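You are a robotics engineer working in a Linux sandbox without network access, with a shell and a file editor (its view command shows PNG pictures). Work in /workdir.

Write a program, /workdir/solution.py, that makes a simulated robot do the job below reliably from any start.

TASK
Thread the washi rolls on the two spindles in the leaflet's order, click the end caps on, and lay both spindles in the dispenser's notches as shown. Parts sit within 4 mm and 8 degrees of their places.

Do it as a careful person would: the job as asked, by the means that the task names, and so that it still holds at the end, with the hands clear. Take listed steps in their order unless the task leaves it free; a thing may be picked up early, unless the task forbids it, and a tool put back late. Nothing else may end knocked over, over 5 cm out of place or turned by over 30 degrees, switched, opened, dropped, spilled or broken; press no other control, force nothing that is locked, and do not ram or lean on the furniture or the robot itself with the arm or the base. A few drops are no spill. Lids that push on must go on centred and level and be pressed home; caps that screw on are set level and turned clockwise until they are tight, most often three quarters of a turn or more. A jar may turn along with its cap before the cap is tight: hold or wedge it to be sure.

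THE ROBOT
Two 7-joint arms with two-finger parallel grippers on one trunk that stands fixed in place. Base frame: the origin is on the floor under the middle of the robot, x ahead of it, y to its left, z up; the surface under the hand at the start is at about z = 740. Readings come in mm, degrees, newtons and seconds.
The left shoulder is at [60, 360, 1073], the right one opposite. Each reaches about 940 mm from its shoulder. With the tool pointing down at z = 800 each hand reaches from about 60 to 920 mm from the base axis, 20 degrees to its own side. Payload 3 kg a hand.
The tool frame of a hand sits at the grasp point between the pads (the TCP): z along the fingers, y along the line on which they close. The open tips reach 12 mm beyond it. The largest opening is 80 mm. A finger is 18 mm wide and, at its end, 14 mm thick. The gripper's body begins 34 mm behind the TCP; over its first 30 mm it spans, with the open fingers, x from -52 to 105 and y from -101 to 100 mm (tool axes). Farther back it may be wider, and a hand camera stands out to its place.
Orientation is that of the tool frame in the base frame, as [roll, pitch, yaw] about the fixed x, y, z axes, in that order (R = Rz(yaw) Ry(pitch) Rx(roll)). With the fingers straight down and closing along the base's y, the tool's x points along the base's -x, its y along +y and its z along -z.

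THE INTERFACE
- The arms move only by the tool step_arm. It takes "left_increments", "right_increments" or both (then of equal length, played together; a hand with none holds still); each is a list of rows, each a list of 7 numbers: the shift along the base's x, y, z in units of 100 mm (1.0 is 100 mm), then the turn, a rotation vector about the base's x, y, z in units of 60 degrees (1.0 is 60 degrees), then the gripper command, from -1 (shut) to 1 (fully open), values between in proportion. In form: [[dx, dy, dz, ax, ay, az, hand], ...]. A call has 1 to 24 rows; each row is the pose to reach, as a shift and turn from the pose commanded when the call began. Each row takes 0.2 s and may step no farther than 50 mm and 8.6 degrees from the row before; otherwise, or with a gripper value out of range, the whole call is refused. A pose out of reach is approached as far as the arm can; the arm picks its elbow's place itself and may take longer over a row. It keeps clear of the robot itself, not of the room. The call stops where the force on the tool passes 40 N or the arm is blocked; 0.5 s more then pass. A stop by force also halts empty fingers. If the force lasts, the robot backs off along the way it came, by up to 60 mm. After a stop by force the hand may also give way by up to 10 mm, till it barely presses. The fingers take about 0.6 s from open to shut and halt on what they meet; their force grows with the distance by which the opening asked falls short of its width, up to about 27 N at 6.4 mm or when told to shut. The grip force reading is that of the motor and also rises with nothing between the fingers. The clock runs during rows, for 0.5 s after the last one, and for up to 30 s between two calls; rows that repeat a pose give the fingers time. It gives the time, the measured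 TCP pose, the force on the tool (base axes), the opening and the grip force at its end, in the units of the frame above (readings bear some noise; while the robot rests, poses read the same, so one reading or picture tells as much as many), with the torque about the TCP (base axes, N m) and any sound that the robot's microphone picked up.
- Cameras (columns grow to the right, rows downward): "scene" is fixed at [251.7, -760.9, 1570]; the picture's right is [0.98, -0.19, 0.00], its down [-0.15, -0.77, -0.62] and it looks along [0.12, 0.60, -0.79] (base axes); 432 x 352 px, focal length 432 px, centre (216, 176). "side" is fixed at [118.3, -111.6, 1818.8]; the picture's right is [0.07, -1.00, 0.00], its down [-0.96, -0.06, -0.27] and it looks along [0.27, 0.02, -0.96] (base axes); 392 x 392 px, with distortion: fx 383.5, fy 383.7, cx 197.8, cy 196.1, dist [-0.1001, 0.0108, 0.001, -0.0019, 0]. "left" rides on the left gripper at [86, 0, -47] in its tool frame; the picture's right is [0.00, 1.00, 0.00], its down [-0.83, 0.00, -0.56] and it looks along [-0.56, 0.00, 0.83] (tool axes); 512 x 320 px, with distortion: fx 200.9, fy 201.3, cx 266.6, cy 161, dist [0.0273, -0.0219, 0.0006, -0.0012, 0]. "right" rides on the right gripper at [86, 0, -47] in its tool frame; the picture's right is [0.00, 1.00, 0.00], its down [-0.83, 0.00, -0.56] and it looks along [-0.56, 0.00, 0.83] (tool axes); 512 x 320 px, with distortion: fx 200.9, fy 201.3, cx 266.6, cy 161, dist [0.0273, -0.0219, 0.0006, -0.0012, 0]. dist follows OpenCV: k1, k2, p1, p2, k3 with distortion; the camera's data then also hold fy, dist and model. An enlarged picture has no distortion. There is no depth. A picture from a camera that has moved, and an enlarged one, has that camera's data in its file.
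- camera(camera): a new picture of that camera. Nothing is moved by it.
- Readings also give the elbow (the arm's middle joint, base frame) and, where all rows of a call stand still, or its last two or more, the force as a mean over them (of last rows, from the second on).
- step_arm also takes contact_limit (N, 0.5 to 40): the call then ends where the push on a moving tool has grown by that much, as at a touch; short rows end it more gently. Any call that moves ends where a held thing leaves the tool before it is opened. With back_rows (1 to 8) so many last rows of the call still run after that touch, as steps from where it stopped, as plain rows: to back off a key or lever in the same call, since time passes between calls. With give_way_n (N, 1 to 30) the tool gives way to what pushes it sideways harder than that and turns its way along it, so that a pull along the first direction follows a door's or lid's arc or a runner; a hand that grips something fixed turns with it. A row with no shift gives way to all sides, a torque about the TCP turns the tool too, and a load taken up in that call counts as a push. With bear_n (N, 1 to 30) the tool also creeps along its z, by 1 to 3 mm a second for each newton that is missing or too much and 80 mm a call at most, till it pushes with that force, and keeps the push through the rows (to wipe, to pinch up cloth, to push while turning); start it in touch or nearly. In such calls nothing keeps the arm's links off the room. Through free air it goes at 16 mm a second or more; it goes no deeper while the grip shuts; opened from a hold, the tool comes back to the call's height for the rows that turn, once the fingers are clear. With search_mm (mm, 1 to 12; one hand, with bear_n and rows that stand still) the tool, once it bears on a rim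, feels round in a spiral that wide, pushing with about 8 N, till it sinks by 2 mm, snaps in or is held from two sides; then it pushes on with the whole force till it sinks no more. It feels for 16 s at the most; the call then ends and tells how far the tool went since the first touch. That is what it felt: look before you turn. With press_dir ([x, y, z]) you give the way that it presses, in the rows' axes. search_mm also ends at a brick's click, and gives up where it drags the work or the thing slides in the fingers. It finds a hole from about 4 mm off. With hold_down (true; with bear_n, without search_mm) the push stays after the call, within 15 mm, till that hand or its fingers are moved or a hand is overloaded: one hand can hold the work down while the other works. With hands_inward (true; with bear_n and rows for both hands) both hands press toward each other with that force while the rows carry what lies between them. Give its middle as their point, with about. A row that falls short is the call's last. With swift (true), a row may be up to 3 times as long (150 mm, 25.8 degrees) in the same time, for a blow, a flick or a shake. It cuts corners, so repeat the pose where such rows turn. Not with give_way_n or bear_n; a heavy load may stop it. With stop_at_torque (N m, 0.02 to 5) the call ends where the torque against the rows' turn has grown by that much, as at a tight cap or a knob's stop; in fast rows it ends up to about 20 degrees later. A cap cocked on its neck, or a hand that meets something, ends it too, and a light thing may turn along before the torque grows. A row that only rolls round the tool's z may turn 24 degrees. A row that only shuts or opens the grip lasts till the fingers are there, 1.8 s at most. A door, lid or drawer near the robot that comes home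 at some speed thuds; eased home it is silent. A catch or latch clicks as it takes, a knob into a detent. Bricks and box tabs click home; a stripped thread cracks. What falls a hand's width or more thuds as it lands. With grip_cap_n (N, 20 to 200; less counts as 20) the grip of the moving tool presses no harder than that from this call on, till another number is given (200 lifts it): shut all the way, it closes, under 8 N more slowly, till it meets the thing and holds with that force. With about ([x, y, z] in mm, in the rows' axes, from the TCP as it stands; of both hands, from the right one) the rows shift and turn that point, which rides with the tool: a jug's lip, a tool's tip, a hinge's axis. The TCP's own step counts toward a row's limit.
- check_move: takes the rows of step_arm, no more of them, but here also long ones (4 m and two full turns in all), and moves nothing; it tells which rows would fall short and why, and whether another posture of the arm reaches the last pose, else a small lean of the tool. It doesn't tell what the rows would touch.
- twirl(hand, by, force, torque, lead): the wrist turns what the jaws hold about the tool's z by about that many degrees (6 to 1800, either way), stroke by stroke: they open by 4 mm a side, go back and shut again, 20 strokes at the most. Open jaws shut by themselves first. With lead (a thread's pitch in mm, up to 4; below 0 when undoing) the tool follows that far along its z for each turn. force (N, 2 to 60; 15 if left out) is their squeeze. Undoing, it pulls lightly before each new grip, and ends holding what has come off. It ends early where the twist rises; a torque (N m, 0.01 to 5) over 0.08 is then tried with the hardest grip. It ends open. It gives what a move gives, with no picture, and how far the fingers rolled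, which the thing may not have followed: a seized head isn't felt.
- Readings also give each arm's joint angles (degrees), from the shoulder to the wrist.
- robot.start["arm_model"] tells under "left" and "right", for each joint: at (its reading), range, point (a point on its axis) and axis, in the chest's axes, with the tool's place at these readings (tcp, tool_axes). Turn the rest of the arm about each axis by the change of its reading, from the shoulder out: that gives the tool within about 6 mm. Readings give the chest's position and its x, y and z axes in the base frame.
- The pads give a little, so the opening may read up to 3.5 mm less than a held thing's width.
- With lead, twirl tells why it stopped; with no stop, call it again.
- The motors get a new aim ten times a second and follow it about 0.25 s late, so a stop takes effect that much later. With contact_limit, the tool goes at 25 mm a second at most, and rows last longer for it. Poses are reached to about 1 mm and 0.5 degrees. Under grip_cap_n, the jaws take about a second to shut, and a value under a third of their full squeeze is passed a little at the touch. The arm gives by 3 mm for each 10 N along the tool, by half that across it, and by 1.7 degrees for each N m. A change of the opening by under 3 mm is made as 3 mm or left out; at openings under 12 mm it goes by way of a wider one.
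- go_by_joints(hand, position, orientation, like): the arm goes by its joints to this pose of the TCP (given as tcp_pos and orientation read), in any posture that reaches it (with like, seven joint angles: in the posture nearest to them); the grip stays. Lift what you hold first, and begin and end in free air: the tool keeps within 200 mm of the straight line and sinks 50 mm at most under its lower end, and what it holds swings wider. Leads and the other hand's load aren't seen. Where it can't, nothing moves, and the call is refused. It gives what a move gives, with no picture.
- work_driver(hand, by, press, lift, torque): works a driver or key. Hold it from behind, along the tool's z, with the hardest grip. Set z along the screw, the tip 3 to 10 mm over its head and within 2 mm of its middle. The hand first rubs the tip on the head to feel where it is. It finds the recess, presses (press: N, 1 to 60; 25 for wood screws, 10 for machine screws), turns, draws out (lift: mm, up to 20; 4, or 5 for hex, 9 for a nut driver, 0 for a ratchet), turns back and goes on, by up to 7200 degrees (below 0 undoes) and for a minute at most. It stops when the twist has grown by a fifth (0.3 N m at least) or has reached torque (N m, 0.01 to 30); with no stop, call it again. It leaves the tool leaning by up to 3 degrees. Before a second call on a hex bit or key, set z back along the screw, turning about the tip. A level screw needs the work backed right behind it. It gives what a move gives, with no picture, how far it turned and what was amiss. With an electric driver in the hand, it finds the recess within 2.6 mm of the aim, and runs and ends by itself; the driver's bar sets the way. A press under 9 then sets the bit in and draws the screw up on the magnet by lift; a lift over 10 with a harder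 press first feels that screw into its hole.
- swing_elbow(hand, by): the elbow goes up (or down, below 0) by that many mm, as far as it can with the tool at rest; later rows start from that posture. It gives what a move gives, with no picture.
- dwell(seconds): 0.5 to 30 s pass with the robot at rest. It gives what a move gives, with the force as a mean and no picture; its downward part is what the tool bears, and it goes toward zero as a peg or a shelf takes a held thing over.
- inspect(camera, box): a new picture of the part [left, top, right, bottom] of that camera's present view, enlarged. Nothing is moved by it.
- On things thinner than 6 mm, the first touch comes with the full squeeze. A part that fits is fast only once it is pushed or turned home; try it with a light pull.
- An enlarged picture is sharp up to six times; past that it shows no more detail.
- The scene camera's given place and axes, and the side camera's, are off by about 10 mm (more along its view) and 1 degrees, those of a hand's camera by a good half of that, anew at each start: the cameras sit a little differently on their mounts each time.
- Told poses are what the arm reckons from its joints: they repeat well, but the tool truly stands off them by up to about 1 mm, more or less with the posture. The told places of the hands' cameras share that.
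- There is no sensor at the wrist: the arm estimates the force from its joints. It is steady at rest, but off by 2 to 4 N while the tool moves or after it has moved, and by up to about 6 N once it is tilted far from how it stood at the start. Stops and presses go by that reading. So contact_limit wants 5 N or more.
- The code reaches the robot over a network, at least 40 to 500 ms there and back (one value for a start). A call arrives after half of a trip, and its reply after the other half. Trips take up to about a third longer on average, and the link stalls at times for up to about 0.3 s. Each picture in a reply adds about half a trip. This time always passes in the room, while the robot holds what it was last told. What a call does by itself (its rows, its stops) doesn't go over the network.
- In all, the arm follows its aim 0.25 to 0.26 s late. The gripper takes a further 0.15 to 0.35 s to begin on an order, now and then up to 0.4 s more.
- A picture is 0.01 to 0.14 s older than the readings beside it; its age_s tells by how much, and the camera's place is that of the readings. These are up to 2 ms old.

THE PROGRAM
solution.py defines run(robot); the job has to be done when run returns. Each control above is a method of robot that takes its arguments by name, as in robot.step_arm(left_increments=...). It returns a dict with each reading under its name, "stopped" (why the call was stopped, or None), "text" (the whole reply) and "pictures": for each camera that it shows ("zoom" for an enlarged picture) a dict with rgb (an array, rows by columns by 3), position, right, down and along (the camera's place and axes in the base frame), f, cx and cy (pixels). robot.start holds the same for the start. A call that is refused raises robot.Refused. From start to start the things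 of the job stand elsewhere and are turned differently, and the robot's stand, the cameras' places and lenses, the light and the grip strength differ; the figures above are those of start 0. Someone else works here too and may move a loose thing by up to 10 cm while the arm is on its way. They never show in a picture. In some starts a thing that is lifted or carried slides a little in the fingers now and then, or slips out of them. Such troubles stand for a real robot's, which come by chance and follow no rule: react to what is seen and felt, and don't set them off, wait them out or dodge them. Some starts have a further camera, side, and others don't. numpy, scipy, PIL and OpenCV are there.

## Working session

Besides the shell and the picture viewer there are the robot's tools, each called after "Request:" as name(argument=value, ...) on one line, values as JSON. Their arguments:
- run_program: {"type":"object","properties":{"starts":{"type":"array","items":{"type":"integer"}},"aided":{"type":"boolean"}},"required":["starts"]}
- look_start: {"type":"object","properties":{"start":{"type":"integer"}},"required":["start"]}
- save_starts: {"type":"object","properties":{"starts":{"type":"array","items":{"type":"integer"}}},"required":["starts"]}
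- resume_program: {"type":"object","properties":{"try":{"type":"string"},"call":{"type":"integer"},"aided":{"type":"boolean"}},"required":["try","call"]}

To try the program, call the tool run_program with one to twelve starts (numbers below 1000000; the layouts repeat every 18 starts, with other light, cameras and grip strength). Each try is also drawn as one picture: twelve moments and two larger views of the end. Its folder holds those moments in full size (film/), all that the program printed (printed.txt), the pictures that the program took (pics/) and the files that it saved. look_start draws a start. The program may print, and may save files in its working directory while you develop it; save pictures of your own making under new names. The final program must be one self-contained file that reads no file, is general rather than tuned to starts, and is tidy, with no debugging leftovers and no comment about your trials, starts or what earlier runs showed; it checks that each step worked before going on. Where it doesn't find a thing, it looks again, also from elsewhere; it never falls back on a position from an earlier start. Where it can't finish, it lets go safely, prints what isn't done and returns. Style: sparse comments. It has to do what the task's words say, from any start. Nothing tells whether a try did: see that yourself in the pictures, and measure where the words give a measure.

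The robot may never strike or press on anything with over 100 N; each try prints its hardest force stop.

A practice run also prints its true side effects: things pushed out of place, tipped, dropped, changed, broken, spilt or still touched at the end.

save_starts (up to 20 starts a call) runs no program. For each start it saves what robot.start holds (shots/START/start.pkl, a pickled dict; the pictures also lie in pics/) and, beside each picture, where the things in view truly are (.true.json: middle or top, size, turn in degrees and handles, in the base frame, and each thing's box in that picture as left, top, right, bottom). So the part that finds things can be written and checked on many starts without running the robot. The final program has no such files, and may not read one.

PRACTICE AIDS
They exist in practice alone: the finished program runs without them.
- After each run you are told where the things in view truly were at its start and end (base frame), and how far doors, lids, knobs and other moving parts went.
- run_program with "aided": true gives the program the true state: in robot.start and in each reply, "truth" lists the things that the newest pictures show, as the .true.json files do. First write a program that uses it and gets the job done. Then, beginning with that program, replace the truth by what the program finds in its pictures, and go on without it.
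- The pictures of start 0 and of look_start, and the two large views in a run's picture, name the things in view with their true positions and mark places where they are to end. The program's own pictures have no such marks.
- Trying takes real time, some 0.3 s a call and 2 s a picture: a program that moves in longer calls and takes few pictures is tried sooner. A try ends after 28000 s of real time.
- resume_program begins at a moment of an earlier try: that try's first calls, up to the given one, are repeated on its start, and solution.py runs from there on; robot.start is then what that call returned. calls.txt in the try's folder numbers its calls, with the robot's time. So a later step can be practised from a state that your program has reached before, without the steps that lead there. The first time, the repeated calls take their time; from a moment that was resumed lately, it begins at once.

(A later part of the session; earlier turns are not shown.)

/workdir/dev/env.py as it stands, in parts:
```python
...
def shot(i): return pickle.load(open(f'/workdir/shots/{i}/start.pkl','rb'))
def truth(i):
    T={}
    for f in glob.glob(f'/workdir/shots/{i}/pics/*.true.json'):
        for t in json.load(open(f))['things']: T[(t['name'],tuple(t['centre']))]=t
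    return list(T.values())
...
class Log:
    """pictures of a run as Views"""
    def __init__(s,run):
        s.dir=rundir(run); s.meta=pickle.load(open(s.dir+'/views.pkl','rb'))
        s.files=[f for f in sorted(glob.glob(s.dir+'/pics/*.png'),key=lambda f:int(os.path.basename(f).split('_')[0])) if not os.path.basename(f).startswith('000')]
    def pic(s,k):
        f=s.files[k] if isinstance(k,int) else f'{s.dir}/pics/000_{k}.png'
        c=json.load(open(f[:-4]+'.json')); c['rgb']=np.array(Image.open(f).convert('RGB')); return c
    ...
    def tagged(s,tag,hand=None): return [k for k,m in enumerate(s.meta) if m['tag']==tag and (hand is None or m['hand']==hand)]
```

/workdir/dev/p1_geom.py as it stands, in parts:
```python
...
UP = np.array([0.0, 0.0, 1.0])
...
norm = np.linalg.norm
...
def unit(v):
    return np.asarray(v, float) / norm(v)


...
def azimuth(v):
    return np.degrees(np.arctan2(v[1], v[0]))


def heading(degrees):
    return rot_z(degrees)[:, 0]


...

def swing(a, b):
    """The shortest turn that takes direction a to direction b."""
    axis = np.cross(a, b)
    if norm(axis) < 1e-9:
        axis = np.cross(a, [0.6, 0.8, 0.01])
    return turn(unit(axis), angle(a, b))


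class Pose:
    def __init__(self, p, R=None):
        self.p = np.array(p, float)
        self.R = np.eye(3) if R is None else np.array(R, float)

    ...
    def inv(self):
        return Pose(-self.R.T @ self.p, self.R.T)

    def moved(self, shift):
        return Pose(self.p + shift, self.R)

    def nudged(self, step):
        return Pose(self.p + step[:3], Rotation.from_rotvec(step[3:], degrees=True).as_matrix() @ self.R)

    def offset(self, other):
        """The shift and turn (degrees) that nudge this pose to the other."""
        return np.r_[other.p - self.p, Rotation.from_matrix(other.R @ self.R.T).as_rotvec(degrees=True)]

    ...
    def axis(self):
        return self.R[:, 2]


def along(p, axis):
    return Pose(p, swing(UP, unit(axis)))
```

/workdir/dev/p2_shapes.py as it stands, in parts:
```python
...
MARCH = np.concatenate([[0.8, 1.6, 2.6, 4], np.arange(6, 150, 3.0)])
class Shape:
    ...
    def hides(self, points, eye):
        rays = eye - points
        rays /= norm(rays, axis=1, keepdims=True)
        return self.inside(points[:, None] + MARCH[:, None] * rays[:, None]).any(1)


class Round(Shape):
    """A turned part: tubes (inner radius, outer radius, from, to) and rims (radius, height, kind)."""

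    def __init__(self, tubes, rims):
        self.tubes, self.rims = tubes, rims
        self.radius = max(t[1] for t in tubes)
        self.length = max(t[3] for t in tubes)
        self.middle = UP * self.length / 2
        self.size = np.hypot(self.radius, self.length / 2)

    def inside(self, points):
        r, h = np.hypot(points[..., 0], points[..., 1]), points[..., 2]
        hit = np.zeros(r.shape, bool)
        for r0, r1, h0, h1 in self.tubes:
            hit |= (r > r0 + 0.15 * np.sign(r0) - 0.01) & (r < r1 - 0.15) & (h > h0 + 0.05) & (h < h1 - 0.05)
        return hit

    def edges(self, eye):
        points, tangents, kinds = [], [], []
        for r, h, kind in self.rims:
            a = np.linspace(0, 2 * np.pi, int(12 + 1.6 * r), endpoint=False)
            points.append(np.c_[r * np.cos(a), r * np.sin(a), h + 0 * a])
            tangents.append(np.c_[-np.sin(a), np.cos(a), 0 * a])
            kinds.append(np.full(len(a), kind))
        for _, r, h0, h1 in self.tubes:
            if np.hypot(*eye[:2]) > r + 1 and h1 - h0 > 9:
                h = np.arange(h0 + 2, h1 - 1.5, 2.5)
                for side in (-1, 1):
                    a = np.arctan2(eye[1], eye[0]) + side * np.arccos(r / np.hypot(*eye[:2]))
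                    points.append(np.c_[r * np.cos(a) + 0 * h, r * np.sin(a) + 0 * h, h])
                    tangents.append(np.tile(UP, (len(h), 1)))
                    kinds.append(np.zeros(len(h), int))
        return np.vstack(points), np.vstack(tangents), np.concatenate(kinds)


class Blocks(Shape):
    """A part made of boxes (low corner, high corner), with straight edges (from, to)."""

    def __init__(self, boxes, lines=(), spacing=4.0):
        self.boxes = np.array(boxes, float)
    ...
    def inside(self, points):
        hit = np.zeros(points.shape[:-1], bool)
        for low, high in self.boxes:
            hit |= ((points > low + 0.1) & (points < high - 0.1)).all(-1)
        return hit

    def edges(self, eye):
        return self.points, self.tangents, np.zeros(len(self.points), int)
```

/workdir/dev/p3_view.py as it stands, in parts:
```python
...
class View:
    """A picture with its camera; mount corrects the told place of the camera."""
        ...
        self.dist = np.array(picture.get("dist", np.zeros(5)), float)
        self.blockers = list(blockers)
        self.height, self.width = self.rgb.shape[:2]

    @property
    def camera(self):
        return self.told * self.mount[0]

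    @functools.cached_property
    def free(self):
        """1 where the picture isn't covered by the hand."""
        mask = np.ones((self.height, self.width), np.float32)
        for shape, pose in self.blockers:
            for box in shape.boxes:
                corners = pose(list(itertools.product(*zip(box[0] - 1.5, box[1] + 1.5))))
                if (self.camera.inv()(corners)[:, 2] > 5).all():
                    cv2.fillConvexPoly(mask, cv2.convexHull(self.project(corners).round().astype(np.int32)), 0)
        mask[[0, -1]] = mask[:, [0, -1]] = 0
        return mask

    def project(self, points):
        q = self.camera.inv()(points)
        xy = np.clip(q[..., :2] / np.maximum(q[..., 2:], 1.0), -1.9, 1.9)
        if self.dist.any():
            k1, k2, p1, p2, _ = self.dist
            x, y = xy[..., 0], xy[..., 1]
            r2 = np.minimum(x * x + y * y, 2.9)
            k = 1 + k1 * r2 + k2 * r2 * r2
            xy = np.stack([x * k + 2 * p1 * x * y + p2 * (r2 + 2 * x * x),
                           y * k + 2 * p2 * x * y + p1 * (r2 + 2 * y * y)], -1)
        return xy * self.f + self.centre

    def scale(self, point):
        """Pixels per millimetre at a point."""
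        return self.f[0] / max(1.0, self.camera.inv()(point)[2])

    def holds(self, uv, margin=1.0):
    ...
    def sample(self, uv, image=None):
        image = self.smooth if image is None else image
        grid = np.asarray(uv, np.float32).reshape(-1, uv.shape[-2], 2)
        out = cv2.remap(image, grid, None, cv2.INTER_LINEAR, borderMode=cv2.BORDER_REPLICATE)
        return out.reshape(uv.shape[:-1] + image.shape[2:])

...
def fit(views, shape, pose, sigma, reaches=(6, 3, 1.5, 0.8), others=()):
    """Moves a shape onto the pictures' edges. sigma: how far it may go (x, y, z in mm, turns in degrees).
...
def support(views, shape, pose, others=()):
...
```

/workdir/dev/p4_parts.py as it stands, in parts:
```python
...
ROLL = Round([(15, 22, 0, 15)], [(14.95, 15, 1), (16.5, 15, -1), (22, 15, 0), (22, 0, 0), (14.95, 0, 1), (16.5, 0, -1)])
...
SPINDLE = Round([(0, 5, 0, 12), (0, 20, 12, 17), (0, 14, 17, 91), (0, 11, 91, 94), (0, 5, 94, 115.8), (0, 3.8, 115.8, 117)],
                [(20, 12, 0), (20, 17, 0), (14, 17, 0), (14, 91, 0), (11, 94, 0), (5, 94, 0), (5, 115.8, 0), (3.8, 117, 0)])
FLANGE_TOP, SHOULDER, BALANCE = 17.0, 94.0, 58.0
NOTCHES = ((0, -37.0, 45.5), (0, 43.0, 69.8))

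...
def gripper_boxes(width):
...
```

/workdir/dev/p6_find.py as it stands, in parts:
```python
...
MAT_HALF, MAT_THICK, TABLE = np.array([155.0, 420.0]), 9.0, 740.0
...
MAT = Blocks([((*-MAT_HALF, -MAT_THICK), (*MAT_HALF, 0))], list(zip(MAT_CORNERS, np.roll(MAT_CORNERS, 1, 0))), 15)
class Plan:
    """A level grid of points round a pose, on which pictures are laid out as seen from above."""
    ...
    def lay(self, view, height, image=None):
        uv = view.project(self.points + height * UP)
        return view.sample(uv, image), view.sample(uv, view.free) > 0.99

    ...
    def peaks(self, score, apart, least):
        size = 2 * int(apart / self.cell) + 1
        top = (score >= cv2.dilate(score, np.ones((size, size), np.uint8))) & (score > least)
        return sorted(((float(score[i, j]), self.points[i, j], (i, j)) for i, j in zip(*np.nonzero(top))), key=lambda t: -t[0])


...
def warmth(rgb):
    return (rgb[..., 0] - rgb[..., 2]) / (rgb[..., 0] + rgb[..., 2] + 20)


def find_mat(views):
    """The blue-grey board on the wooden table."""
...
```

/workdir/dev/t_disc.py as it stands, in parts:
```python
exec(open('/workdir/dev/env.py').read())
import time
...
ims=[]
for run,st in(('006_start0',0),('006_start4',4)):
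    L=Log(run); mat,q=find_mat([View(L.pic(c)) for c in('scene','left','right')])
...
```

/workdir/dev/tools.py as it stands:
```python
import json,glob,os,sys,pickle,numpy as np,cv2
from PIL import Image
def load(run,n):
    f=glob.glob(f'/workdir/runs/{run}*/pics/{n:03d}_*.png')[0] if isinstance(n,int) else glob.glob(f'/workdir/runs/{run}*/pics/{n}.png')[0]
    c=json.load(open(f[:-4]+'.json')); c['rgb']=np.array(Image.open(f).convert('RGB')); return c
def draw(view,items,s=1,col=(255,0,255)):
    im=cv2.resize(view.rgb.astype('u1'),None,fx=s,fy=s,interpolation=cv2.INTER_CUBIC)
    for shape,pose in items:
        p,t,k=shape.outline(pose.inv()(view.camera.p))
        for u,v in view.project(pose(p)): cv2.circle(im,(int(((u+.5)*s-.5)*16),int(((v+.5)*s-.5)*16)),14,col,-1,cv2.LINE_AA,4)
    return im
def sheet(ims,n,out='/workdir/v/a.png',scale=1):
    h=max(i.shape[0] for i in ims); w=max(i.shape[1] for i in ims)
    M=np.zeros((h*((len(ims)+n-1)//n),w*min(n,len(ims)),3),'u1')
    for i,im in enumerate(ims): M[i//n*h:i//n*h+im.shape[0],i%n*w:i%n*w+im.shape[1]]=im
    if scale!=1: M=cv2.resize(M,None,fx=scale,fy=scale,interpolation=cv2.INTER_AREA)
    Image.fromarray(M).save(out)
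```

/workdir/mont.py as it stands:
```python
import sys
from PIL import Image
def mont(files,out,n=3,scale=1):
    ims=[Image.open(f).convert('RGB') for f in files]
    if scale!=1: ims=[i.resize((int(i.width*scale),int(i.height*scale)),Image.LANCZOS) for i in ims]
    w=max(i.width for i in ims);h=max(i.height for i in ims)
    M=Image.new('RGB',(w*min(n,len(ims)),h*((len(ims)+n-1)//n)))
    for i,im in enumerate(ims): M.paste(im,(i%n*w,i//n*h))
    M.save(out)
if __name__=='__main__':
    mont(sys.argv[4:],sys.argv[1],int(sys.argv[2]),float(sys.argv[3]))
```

View /workdir/v/a.png

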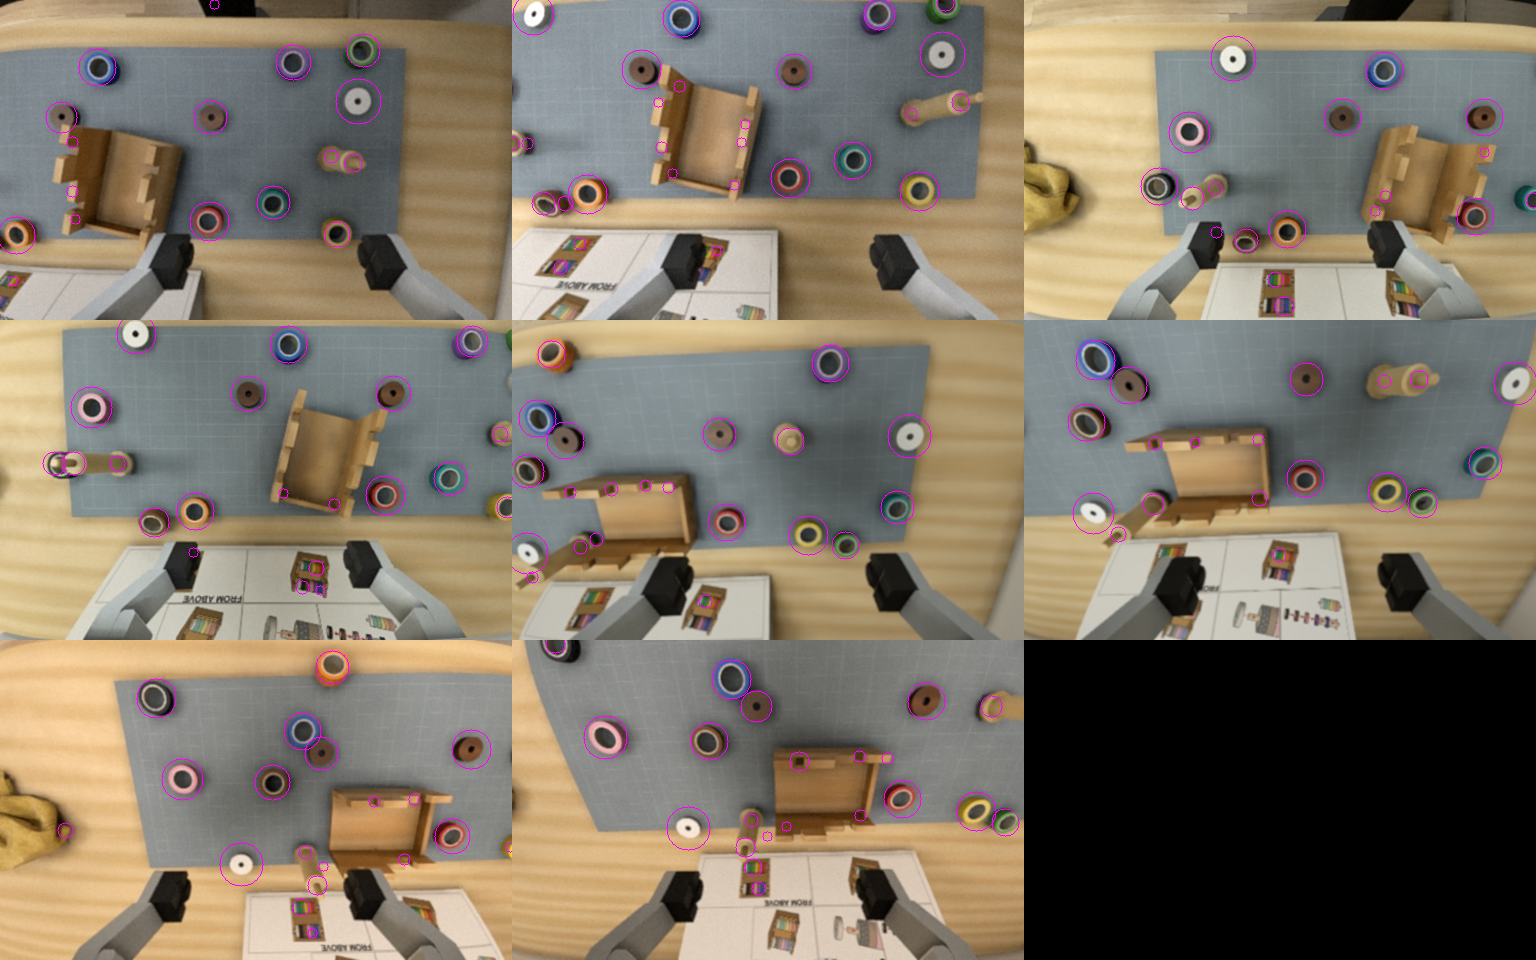

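```bash
cd /workdir && cat >> dev/p6_find.py <<'EOF'


def edge_field(plan, view, height):
    """Twice the direction of the picture's edges at that height as a complex number, and where the picture reaches."""
    image, seen = plan.lay(view, height)
    image = np.sqrt(image + 8)
    slope = sum(k * cv2.Sobel(image, cv2.CV_32F, *d, scale=1 / 8 / plan.cell) for k, d in ((1, (0, 1)), (1j, (1, 0))))
    seen = cv2.erode(seen.astype(np.uint8), np.ones((3, 3), np.uint8))
    return seen * (slope ** 2).sum(2) / ((abs(slope) ** 2).sum(2) + 0.09), seen


def circle_score(plan, field, radius):
    x, y = plan.kernel(radius + 4)
    ring = np.exp(-0.5 * ((np.hypot(x, y) - radius) / 0.9) ** 2)
    kernel = ring * np.exp(2j * np.arctan2(y, x)) / ring.sum()
    return sum(cv2.filter2D(part(field).astype(np.float32), -1, part(kernel).astype(np.float32)) for part in (np.real, np.imag))


def find_discs(view, mat):
    """Where rolls, caps or sockets seem to lie, the clearest first."""
    plan = Plan(mat, MAT_HALF + 130, 1.5)
    ring = functools.partial(circle_score, plan, edge_field(plan, view, 13)[0])
    return [(score, p) for score, p, _ in plan.peaks(np.maximum(ring(22) + ring(15.7), ring(19.5) + ring(5.4)) / 2, 20, 0.36)]


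def calibrate(mount, views, roll):
    """Corrects a camera's mount so that all its views of one roll agree. Gives the roll and the misfit (mm)."""
    face = UP * ROLL.length
    error = np.inf
    for reaches in ((12, 8, 5, 3, 1.5, 0.8), (4, 2, 1, 0.8), (1.5, 0.8)):
        sights = []
        for view in views:
            near = [roll.moved(p - roll.p) for _, p in find_discs(view, roll) if norm(p - roll.p) < 25] if reaches[0] > 5 else []
            pose, score = fit([view], ROLL, (near + [roll])[0], (10, 10, 10, 4, 4, 1), reaches)
            if score > 0.45:
                sights.append((view, view.camera.inv()(pose(face)), pose.axis))
        if len(sights) < 5:
            return roll, np.inf

        def errors(x):
            gaps = []
            for view, sight, _ in sights:
                gap = sight - (view.told * Pose([0, 0, 0]).nudged(x[:6])).inv()(x[6:])
                gaps.append(gap - 0.85 * unit(sight) * (gap @ unit(sight)))
            return np.r_[np.concatenate(gaps), x[:3] / 60, x[3:6] / 6]

        best = least_squares(errors, np.r_[np.zeros(6), roll(face)])
        mount[0] = Pose([0, 0, 0]).nudged(best.x[:6])
        axis = unit(np.mean([s[2] for s in sights], 0))
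        roll, error = along(best.x[6:] - ROLL.length * axis, axis), abs(best.fun[:-6]).max()
    return roll, error
EOF
cat > dev/t_cal.py <<'EOF'
exec(open('/workdir/dev/env.py').read())
import time
M={}
for run,st in(('006_start0',0),('006_start4',4)):
    L=Log(run); mat,q=find_mat([View(L.pic(c)) for c in('scene','left','right')])
    tg=[np.array(eval(l.split('target')[1].replace('. ','.,').replace('.,]','.]').replace(',,',','))) for l in open(L.dir+'/printed.txt') if l.startswith('target')]
    for h,Q in zip(('left','right'),tg):
        mount=[Pose([0,0,0])]; V=[L.view(k,mount) for k in L.tagged('calib',h)]
        t=time.time()
        d=min(find_discs(V[0],mat),key=lambda d:norm(d[1]-Q)); 
        roll,err=calibrate(mount,V,Pose(d[1]))
        print(run,h,len(V),Q,d[1],roll.p,roll.axis*57,round(err,2),Pose([0,0,0]).offset(mount[0]),round(time.time()-t,1),[round(support([v],ROLL,roll),2) for v in V])
        M[run,h]=(mount[0].p,mount[0].R)
pickle.dump(M,open('/workdir/dev/mounts.pkl','wb'))
EOF
python3 dev/t_cal.py
```

```text
006_start0 left 6 [544. 131. 764.] [546.  136.5 749. ] [543.31 131.8  747.06] [ 0.05 -0.06 57.  ] 0.48 [-4.99 -1.88  2.32 -0.01  0.08  0.01] 1.2 [0.82, 0.42, 0.78, 0.78, 0.76, 0.55]
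006_start0 right 6 [ 597. -285.  764.] [ 591. -282.  749.] [ 596.25 -284.3   749.05] [ 0.15  0.3  57.  ] 0.39 [ -3.43   0.28 -11.95  -0.25   0.19   0.13] 1.1 [0.88, 0.66, 0.7, 0.74, 0.53, 0.68]
006_start4 left 6 [566. 222. 764.] [558.35 221.18 749.  ] [566.03 223.19 748.83] [ 0.34  0.33 57.  ] 0.15 [-0.07  0.39  5.74 -0.59  0.12  1.03] 1.2 [0.8, 0.8, 0.8, 0.77, 0.73, 0.75]
006_start4 right 6 [ 631. -196.  764.] [ 632.32 -197.03  749.  ] [ 631.47 -195.28  750.41] [-0.08  0.46 57.  ] 0.3 [-0.51 -1.31 -6.51 -0.34  0.2   0.21] 1.1 [0.81, 0.75, 0.6, 0.72, 0.69, 0.77]
```

```bash
cd /workdir && python3 - <<'EOF'
exec(open('/workdir/dev/env.py').read())
for i in range(18):
    T=truth(i); s=shot(i)
    mat,q=find_mat([View(s['pictures'][c]) for c in('scene','left','right')])
    d=[t for t in T if 'tape disp' in t['name']]; sp=[t for t in T if 'spindle' in t['name']]
    print(i,mat.p[:2],sorted({t['foot_top_z'][0] for t in T if not t['tilt'] and 'leaf' not in t['name']}),[(mat.inv()(t['centre'])[:2].round().tolist(),t['yaw']) for t in d],[(mat.inv()(t['centre'])[:2].round().tolist(),t['tilt']) for t in sp],np.round(s['chest position'],0))
EOF
```

```text
0 [450. -74.] [749.0] [([63.0, -12.0], 77.0)] [([21.0, 295.0], 0), ([68.0, -328.0], 0)] [  -0.   -0. 1073.]
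1 [600. -32.] [740.0, 749.0] [([23.0, -11.0], -91.0)] [([65.0, 301.0], 0), ([-12.0, -333.0], 0)] [  -0.   -0. 1073.]
2 [492.  94.] [740.0, 749.0] [([90.0, 32.0], 106.0)] [([147.0, 251.0], 0), ([-69.0, -285.0], 0)] [   0.   -0. 1073.]
3 [576. -62.] [740.0, 749.0] [([107.0, 4.0], 26.0)] [([-110.0, 202.0], 0), ([-92.0, -95.0], 0)] [  -0.    0. 1073.]
4 [708. -50.] [740.0, 749.0] [([69.0, -19.0], -180.0)] [([-40.0, 214.0], 0), ([124.0, -136.0], 0)] [   0.   -0. 1073.]
5 [504. 172.] [740.0, 749.0] [([9.0, -22.0], -90.0)] [([31.0, 81.0], 0), ([-110.0, -47.0], 0)] [  -0.    0. 1073.]
6 [504.  82.] [749.0] [([16.0, -12.0], -90.0)] [([-146.0, 138.0], 0), ([-137.0, -273.0], 0)] [  -0.   -0. 1073.]
7 [492.  94.] [749.0] [([15.0, 6.0], -89.0)] [([-138.0, 161.0], 0), ([117.0, -352.0], 0)] [   0.   -0. 1073.]
8 [444.  28.] [749.0] [([26.0, 0.0], -89.0)] [([-120.0, 317.0], 0), ([-7.0, -404.0], 0)] [  -0.   -0. 1073.]
9 [552. -38.] [740.0, 749.0] [([16.0, 8.0], -90.0)] [([-16.0, 164.0], 0), ([-82.0, -146.0], 0)] [  -0.    0. 1073.]
10 [462. -92.] [740.0, 749.0] [([-1.0, -7.0], -87.0)] [([-82.0, 258.0], 0), ([-96.0, -196.0], 0)] [   0.    0. 1073.]
11 [498. -14.] [749.0] [([-142.0, 76.0], -2.0)] [([20.0, 407.0], 0), ([-57.0, -369.0], 0)] [   0.    0. 1073.]
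12 [492.  22.] [740.0, 749.0] [([17.0, 19.0], -91.0)] [([-110.0, 333.0], 0), ([-4.0, -392.0], 0)] [  -0.   -0. 1073.]
13 [450. -86.] [740.0, 749.0] [([84.0, -40.0], 107.0)] [([-98.0, 55.0], 0), ([-137.0, -124.0], 0)] [  -0.    0. 1073.]
14 [564.  16.] [740.0, 749.0] [([17.0, 83.0], 1.0)] [([131.0, 73.0], 0), ([-167.0, -132.0], 0)] [  -0.   -0. 1073.]
15 [540.  -8.] [740.0, 749.0] [([23.0, -5.0], -89.0)] [([52.0, 253.0], 0), ([16.0, -251.0], 0)] [  -0.   -0. 1073.]
16 [510. -68.] [749.0] [([63.0, -64.0], 15.0)] [([-157.0, 32.0], 0), ([-14.0, -196.0], 0)] [  -0.   -0. 1073.]
17 [516. -32.] [749.0] [([-25.0, 21.0], 21.0)] [([134.0, 21.0], 0), ([-53.0, -227.0], 0)] [  -0.    0. 1073.]
```

```bash
cd /workdir && cat > dev/t_sp.py <<'EOF'
exec(open('/workdir/dev/env.py').read())
import time
M=pickle.load(open('/workdir/dev/mounts.pkl','rb'))
def mean_seen(layers):
    return sum(v*s for v,s in layers)/(sum(s for _,s in layers)+0.7)
ims=[]
for run,st in(('006_start0',0),('006_start4',4)):
    L=Log(run); mat,q=find_mat([View(L.pic(c)) for c in('scene','left','right')])
    T=truth(st)
    V=[L.view(k,[Pose(*M[run,L.meta[k]['hand']])]) for k in L.tagged('survey')]
    t=time.time()
    mat,s=fit(V,MAT,mat,(20,20,.1,.01,.01,2),(30,20,10,5,2)); print('mat',mat.p,azimuth(mat.R[:,0]),s,time.time()-t)
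    plan=Plan(mat,MAT_HALF+130,2.0)
    S=0
    for r,h in((20,17),(14,91),(5,116)):
        F=[edge_field(plan,v,h) for v in V]
        S=S+circle_score(plan,sum(f for f,_ in F)/(sum(s for _,s in F)+.7),r)/3
    for sc,p,_ in plan.peaks(S,20,.1)[:8]:
        n=min(T,key=lambda t:norm(p[:2]-t['centre'][:2])); d=norm(p[:2]-n['centre'][:2])
        q,s=fit(V,SPINDLE,Pose(p),(4,4,.5,.5,.5,1),(4,2,1))
        print(round(sc,2),p,n['name'],round(d,1),q.p,round(s,2))
    print(time.time()-t)
    W=[]
    for v in V:
        w,ok=plan.lay(v,8,warmth(v.smooth)); inside=ok&(abs(plan.local[...,:2])<MAT_HALF).all(-1)
        W.append(np.where(ok,np.clip((w-np.median(w[inside])-.15)/.1,-1,1),1))
    W=np.min(W,0)
    ims+= [np.repeat(np.clip(S*500,0,255).astype('u1')[...,None],3,2),np.repeat((W*127+127).astype('u1')[...,None],3,2)]
sheet(ims,2)
EOF
python3 dev/t_sp.py
```

```text
mat [452.2  -79.05 748.97] 0.043727792636847666 0.619440750078815 0.12833833694458008
0.37 [ 517.45 -403.    748.97] wooden spindle 1.1 [ 517.82 -401.58  748.94] 0.68
0.33 [468.97 218.96 748.97] wooden spindle 2.9 [470.02 221.61 748.54] 0.6
0.3 [ 427.47 -435.07  748.97] pink washi roll 6.4 [ 428.31 -437.21  748.87] 0.27
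0.26 [382.95 256.9  748.97] white end cap 5.2 [382.76 258.81 748.93] 0.21
0.25 [329.02 160.86 748.97] purple washi roll 2.2 [327.91 161.   748.75] 0.38
0.24 [571.12  29.04 748.97] red washi roll 1.4 [570.67  29.78 748.86] 0.33
0.22 [ 591.36 -284.94  748.97] orange washi roll 5.6 [ 593.23 -284.35  748.93] 0.33
0.2 [ 341.24 -129.13  748.97] blue washi roll 5.6 [ 340.08 -129.06  749.02] 0.31
1.7284953594207764
mat [704.62 -49.41 749.01] 1.3894394945059547 0.6796246876130513 0.11571598052978516
0.47 [662.45 163.63 749.01] wooden spindle 0.8 [662.59 164.24 749.25] 0.7
0.28 [ 699.68 -381.63  749.02] pink washi roll 3.3 [ 701.21 -381.22  749.08] 0.28
0.22 [819.67 197.45 749.01] yellow washi roll 4.6 [822.38 198.69 749.06] 0.22
0.22 [565.02 221.28 749.01] purple washi roll 1.2 [564.25 222.09 749.1 ] 0.32
0.21 [664.08 343.72 749.01] white end cap 5.4 [664.74 344.12 749.  ] 0.2
0.21 [ 633.14 -195.19  749.02] blue washi roll 2.3 [ 633.02 -194.17  748.94] 0.33
0.21 [ 836.88 -182.25  749.02] wooden spindle 1.2 [ 836.54 -182.3   749.14] 0.55
0.2 [ 586.39 -412.39  749.02] black washi roll 2.4 [ 586.67 -411.86  749.07] 0.33
1.4520552158355713
```

View /workdir/v/a.png

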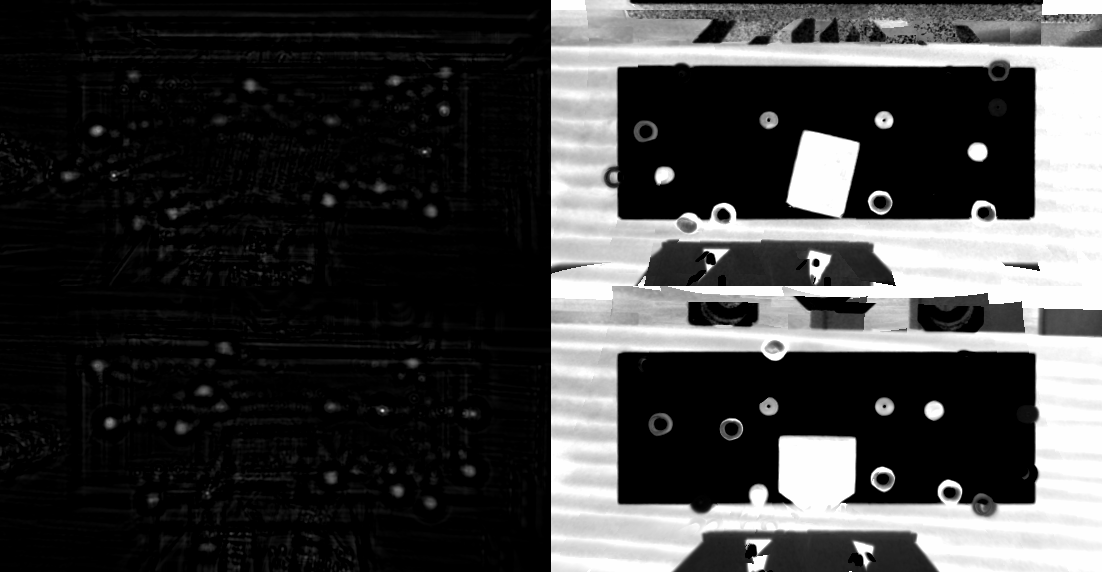

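```bash
cd /workdir && cat > dev/t_col.py <<'EOF'
exec(open('/workdir/dev/env.py').read())
import collections
D=collections.defaultdict(list)
def ringpts(pose,radii,h):
    a=np.linspace(0,2*np.pi,48,endpoint=False)
    return pose([[r*np.cos(t),r*np.sin(t),h] for r in radii for t in a])
def go(v,mat,T,tag):
    plan=Plan(mat,MAT_HALF-15,10.); im,ok=plan.lay(v,0)
    if ok.sum()<60: return
    grey=np.median(im[ok],0)
    for sc,p in find_discs(v,mat):
        n=min(T,key=lambda t:norm(p[:2]-t['centre'][:2])); d=norm(p[:2]-n['centre'][:2])
        if d<25 and 'roll' in n['name'] and sc>.55:
            q,s=fit([v],ROLL,Pose(p),(5,5,8,3,3,1),(3,2,1))
            if s>.5:
                c=np.median(v.sample(v.project(ringpts(q,[19.5,20],15)),v.rgb),0); D[n['name'].split()[0]].append(np.r_[c,grey])
for i in range(18):
    s=shot(i); T=truth(i); mat,q=find_mat([View(s['pictures'][c]) for c in('scene','left','right')])
    for h in('left','right'): go(View(s['pictures'][h]),mat,T,i)
for run,st in(('006_start0',0),('006_start4',4)):
    L=Log(run); mat,q=find_mat([View(L.pic(c)) for c in('scene','left','right')])
    for k in L.tagged('tile'): go(L.view(k),mat,truth(st),0)
for n,c in D.items():
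    c=np.array(c); r=c[:,:3]/c[:,3:]*[110,122,130]; l=np.log(r+10); ch=l-l.mean(1,keepdims=True)
    print(n,len(c),np.median(r,0).round(),'chroma',ch.mean(0),ch.std(0),'light',l.mean().round(2),l.mean(1).std().round(2))
print(np.vstack([np.array(c)[:,3:] for c in D.values()]).mean(0),np.vstack([np.array(c)[:,3:] for c in D.values()]).min(0),np.vstack([np.array(c)[:,3:] for c in D.values()]).max(0))
EOF
python3 dev/t_col.py
```

```text
yellow 21 [194. 182.  95.] chroma [ 0.24  0.19 -0.43] [0.05 0.04 0.09] light 5.07 0.1
red 24 [157.  74.  76.] chroma [ 0.45 -0.23 -0.22] [0.1  0.05 0.06] light 4.64 0.15
orange 18 [189. 140.  81.] chroma [ 0.35  0.04 -0.38] [0.05 0.03 0.07] light 4.94 0.15
pink 20 [194. 165. 189.] chroma [ 0.08 -0.11  0.03] [0.03 0.02 0.02] light 5.26 0.08
black 17 [48. 50. 53.] chroma [-0.03  0.01  0.03] [0.05 0.01 0.06] light 4.15 0.2
blue 20 [ 69. 105. 180.] chroma [-0.43 -0.04  0.47] [0.08 0.01 0.07] light 4.79 0.11
purple 18 [117.  94. 164.] chroma [-0.05 -0.23  0.27] [0.02 0.04 0.05] light 4.87 0.09
brown 20 [112.  89.  73.] chroma [ 0.2  -0.01 -0.2 ] [0.07 0.01 0.07] light 4.57 0.17
green 17 [ 94. 139.  92.] chroma [-0.12  0.26 -0.14] [0.01 0.05 0.04] light 4.72 0.13
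teal 17 [ 56. 125. 134.] chroma [-0.5   0.22  0.28] [0.13 0.06 0.07] light 4.67 0.14
[118.76 124.15 121.43] [75.05 84.6  87.65] [151.07 155.69 155.82]
```

```bash
cd /workdir && python3 - <<'EOF'
import re
p='dev/p2_shapes.py'; s=open(p).read()
s=s.replace('''        rays /= norm(rays, axis=1, keepdims=True)
        return self.inside(points[:, None] + MARCH[:, None] * rays[:, None]).any(1)
''','''        rays /= norm(rays, axis=1, keepdims=True)
        hit = norm(np.cross(self.middle - points, rays), axis=1) < self.size
        if hit.any():
            hit[hit] = self.inside(points[hit, None] + MARCH[:, None] * rays[hit, None]).any(1)
        return hit
''')
s=s.replace('''        self.size = np.hypot(self.radius, self.length / 2)
''','''        self.size = np.hypot(self.radius, self.length / 2)
        self.skin = np.vstack([circle(r, h, 12) for _, r, *ends in tubes for h in ends])
''')
s=s.replace('''            a = np.linspace(0, 2 * np.pi, int(12 + 1.6 * r), endpoint=False)
            points.append(np.c_[r * np.cos(a), r * np.sin(a), h + 0 * a])
            tangents.append(np.c_[-np.sin(a), np.cos(a), 0 * a])
            kinds.append(np.full(len(a), kind))
''','''            points.append(circle(r, h, int(12 + 1.6 * r)))
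            tangents.append(np.cross(UP, points[-1]) / r)
            kinds.append(np.full(len(points[-1]), kind))
''')
s=s.replace('''        return np.vstack(points), np.vstack(tangents), np.concatenate(kinds)
''','''        return np.vstack(points), np.vstack(tangents), np.concatenate(kinds)

    def slabs(self, pose):
        lean, rise, way = norm(pose.axis[:2]), abs(pose.axis[2]), heading(azimuth(pose.axis))
        return [[*pose(UP * (h0 + h1) / 2), *way[:2], lean * (h1 - h0) / 2, r * (1 - rise), r * rise, rise * (h1 - h0) / 2 + r * lean]
                for _, r, h0, h1 in self.tubes]
''')
s=s.replace('''        return self.points, self.tangents, np.zeros(len(self.points), int)
''','''        return self.points, self.tangents, np.zeros(len(self.points), int)

    def slabs(self, pose):
        return [[*pose((low + high) / 2), *unit(pose.R[:2, 0]), *(high - low)[:2] / 2, 0, (high - low)[2] / 2]
                for low, high in self.boxes]


def gap(points, slabs):
    """The least distance from points to upright rounded slabs, each of which reaches down to the table."""
    if not len(slabs):
        return np.inf
    x, y, z, cos, sin, half_u, half_v, radius, half_z = np.array(slabs).T
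    points = points[points[:, 2] < max((z + half_z).max(), points[:, 2].min()) + 20]
    dx, dy = points[:, :1] - x, points[:, 1:2] - y
    u, v = abs(dx * cos + dy * sin) - half_u, abs(dy * cos - dx * sin) - half_v
    side = np.hypot(u.clip(0), v.clip(0)) - radius
    return float(np.hypot(side.clip(0), (points[:, 2:] - z - half_z).clip(0)).min())
''')
open(p,'w').write(s)

p='dev/p1_geom.py'; s=open(p).read()
s=s.replace('''def swing(a, b):''','''def circle(radius, height, count):
    a = np.linspace(0, 2 * np.pi, count, endpoint=False)
    return np.c_[radius * np.cos(a), radius * np.sin(a), np.full(count, height)]


def swing(a, b):''')
s=s.replace('''    def __init__(self, p, R=None):''','''    def __init__(self, p=(0, 0, 0), R=None):''')
s=s.replace('''        return self.R[:, 2]
''','''        return self.R[:, 2]

    @property
    def upright(self):
        return abs(self.axis[2]) > 0.7
''')
open(p,'w').write(s)

p='dev/p4_parts.py'; s=open(p).read()
s=s.replace('''FLANGE_TOP, SHOULDER, BALANCE = 17.0, 94.0, 58.0
''','''FLANGE_TOP, SHOULDER, BALANCE = 17.0, 94.0, 58.0
''')
s+='''

@functools.cache
def gripper_skin(width):
    """Points all over the hand and the wrist, in the tool frame."""
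    skin = []
    for low, high in np.array(gripper_boxes(width) + [((-95, -95, -280), (95, 95, -170))]):
        counts = np.ceil((high - low) / (6 - high[2] / 14)).astype(int) + 1
        grid = np.stack(np.meshgrid(*map(np.linspace, low, high, counts)), -1).reshape(-1, 3)
        skin.append(grid[((grid == low) | (grid == high)).any(1)])
    return np.vstack(skin)


@functools.cache
def loaded(count):
    """A spindle with so many rolls on it; the sixth piece is the cap."""
    tubes, rims = SPINDLE.tubes + [(14, 22, FLANGE_TOP, FLANGE_TOP + ROLL.length * min(count, 5))], SPINDLE.rims
    if count > 5:
        tubes, rims = tubes + [(5, 20, SHOULDER, SHOULDER + 10)], rims + [(20, SHOULDER, 0), (20, SHOULDER + 10, 0)]
    return Round(tubes, rims) if count else SPINDLE
'''
open(p,'w').write(s)
EOF
cat > dev/t_seat.py <<'EOF'
exec(open('/workdir/dev/env.py').read())
print(len(gripper_skin(50)))
print([l for l in open('/workdir/runs/005_start0/printed.txt') if l.startswith(('sp','seat','roll','cap','inhand'))])
EOF
python3 dev/t_seat.py | cut -c1-2500; ls runs/005_start0/pics/*.png | xargs -n1 basename | tr '\n' ' '; python3 mont.py v/a.png 4 0.75 $(ls runs/005_start0/pics/*zoom.png | sed -n '1,7p;11p;15p;19,24p')
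```

```text
2568
['inhand [ 0.46  1.84 85.66] [ -0.31  -0.86 -56.99] 0.7472216425432349\n', 'inhand [ 0.75  1.48 86.24] [ -0.51  -0.86 -56.99] 0.7408269800240009\n', 'roll [ 334.82 -130.38  750.2 ] 0.9348196023662974\n', 'inhand [ 5.99  8.43 51.9 ] [  0.12  -3.71 -56.88] 0.08386876599242377\n', 'sp [ 406.96 -194.14  749.69] [ 406.74 -194.28  866.69] 0.7742459335951202\n', 'seat [ 0.07 -0.2  17.39] 0.12395222198345031\n', 'roll [ 428.88 -440.45  750.05] 0.9043872068198783\n', 'inhand [-0.92  0.53 13.72] [ -0.07  -0.09 -57.  ] 0.6823260029871108\n', 'sp [ 407.29 -194.4   749.82] [ 407.33 -194.53  866.82] 0.7282868575417488\n', 'seat [ 0.15 -0.17 31.97] 0.2500341921957833\n', 'roll [ 519.56 -496.79  749.75] 0.7860707714071805\n', 'inhand [-4.16  0.38 14.7 ] [ 19.24  -0.45 -53.65] 0.6767870449628939\n', 'sp [ 407.36 -194.63  749.85] [ 407.38 -194.75  866.84] 0.7214506571909567\n', 'seat [-0.28  1.4  46.54] 0.23748092304636725\n', 'roll [ 596.29 -284.51  749.82] 0.9146140029458081\n', 'inhand [ 0.28  0.12 12.48] [ -0.14  -0.07 -57.  ] 0.7150229116098918\n', 'sp [ 407.15 -194.56  749.61] [ 407.14 -194.54  866.61] 0.7214708347436223\n', 'seat [ 0.21 -0.19 61.42] 0.1957875681317847\n', 'cap [ 314.54 -369.36  750.04] 0.9285677644715783\n', 'inhand [-5.45  0.59 15.2 ] [ 19.43  -0.3  -53.58] 0.7877841644392996\n', 'sp [ 406.98 -194.45  749.67] [ 407.16 -194.26  866.67] 0.6609211407394011\n', 'inhand [-4.1   0.27 13.31] [ 18.7   -0.09 -53.85] 0.6902501482799338\n', 'seat [-0.51  0.57 95.52] 0.786845157792589\n']
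000_left.png 000_right.png 000_scene.png 000_side.png 011_zoom.png 015_zoom.png 016_zoom.png 027_zoom.png 034_zoom.png 035_zoom.png 045_zoom.png 047_zoom.png 054_zoom.png 055_zoom.png 065_zoom.png 067_zoom.png 075_zoom.png 076_zoom.png 086_zoom.png 088_zoom.png 095_zoom.png 096_zoom.png 106_zoom.png 108_zoom.png 115_zoom.png 116_zoom.png 129_zoom.png 132_zoom.png 
```

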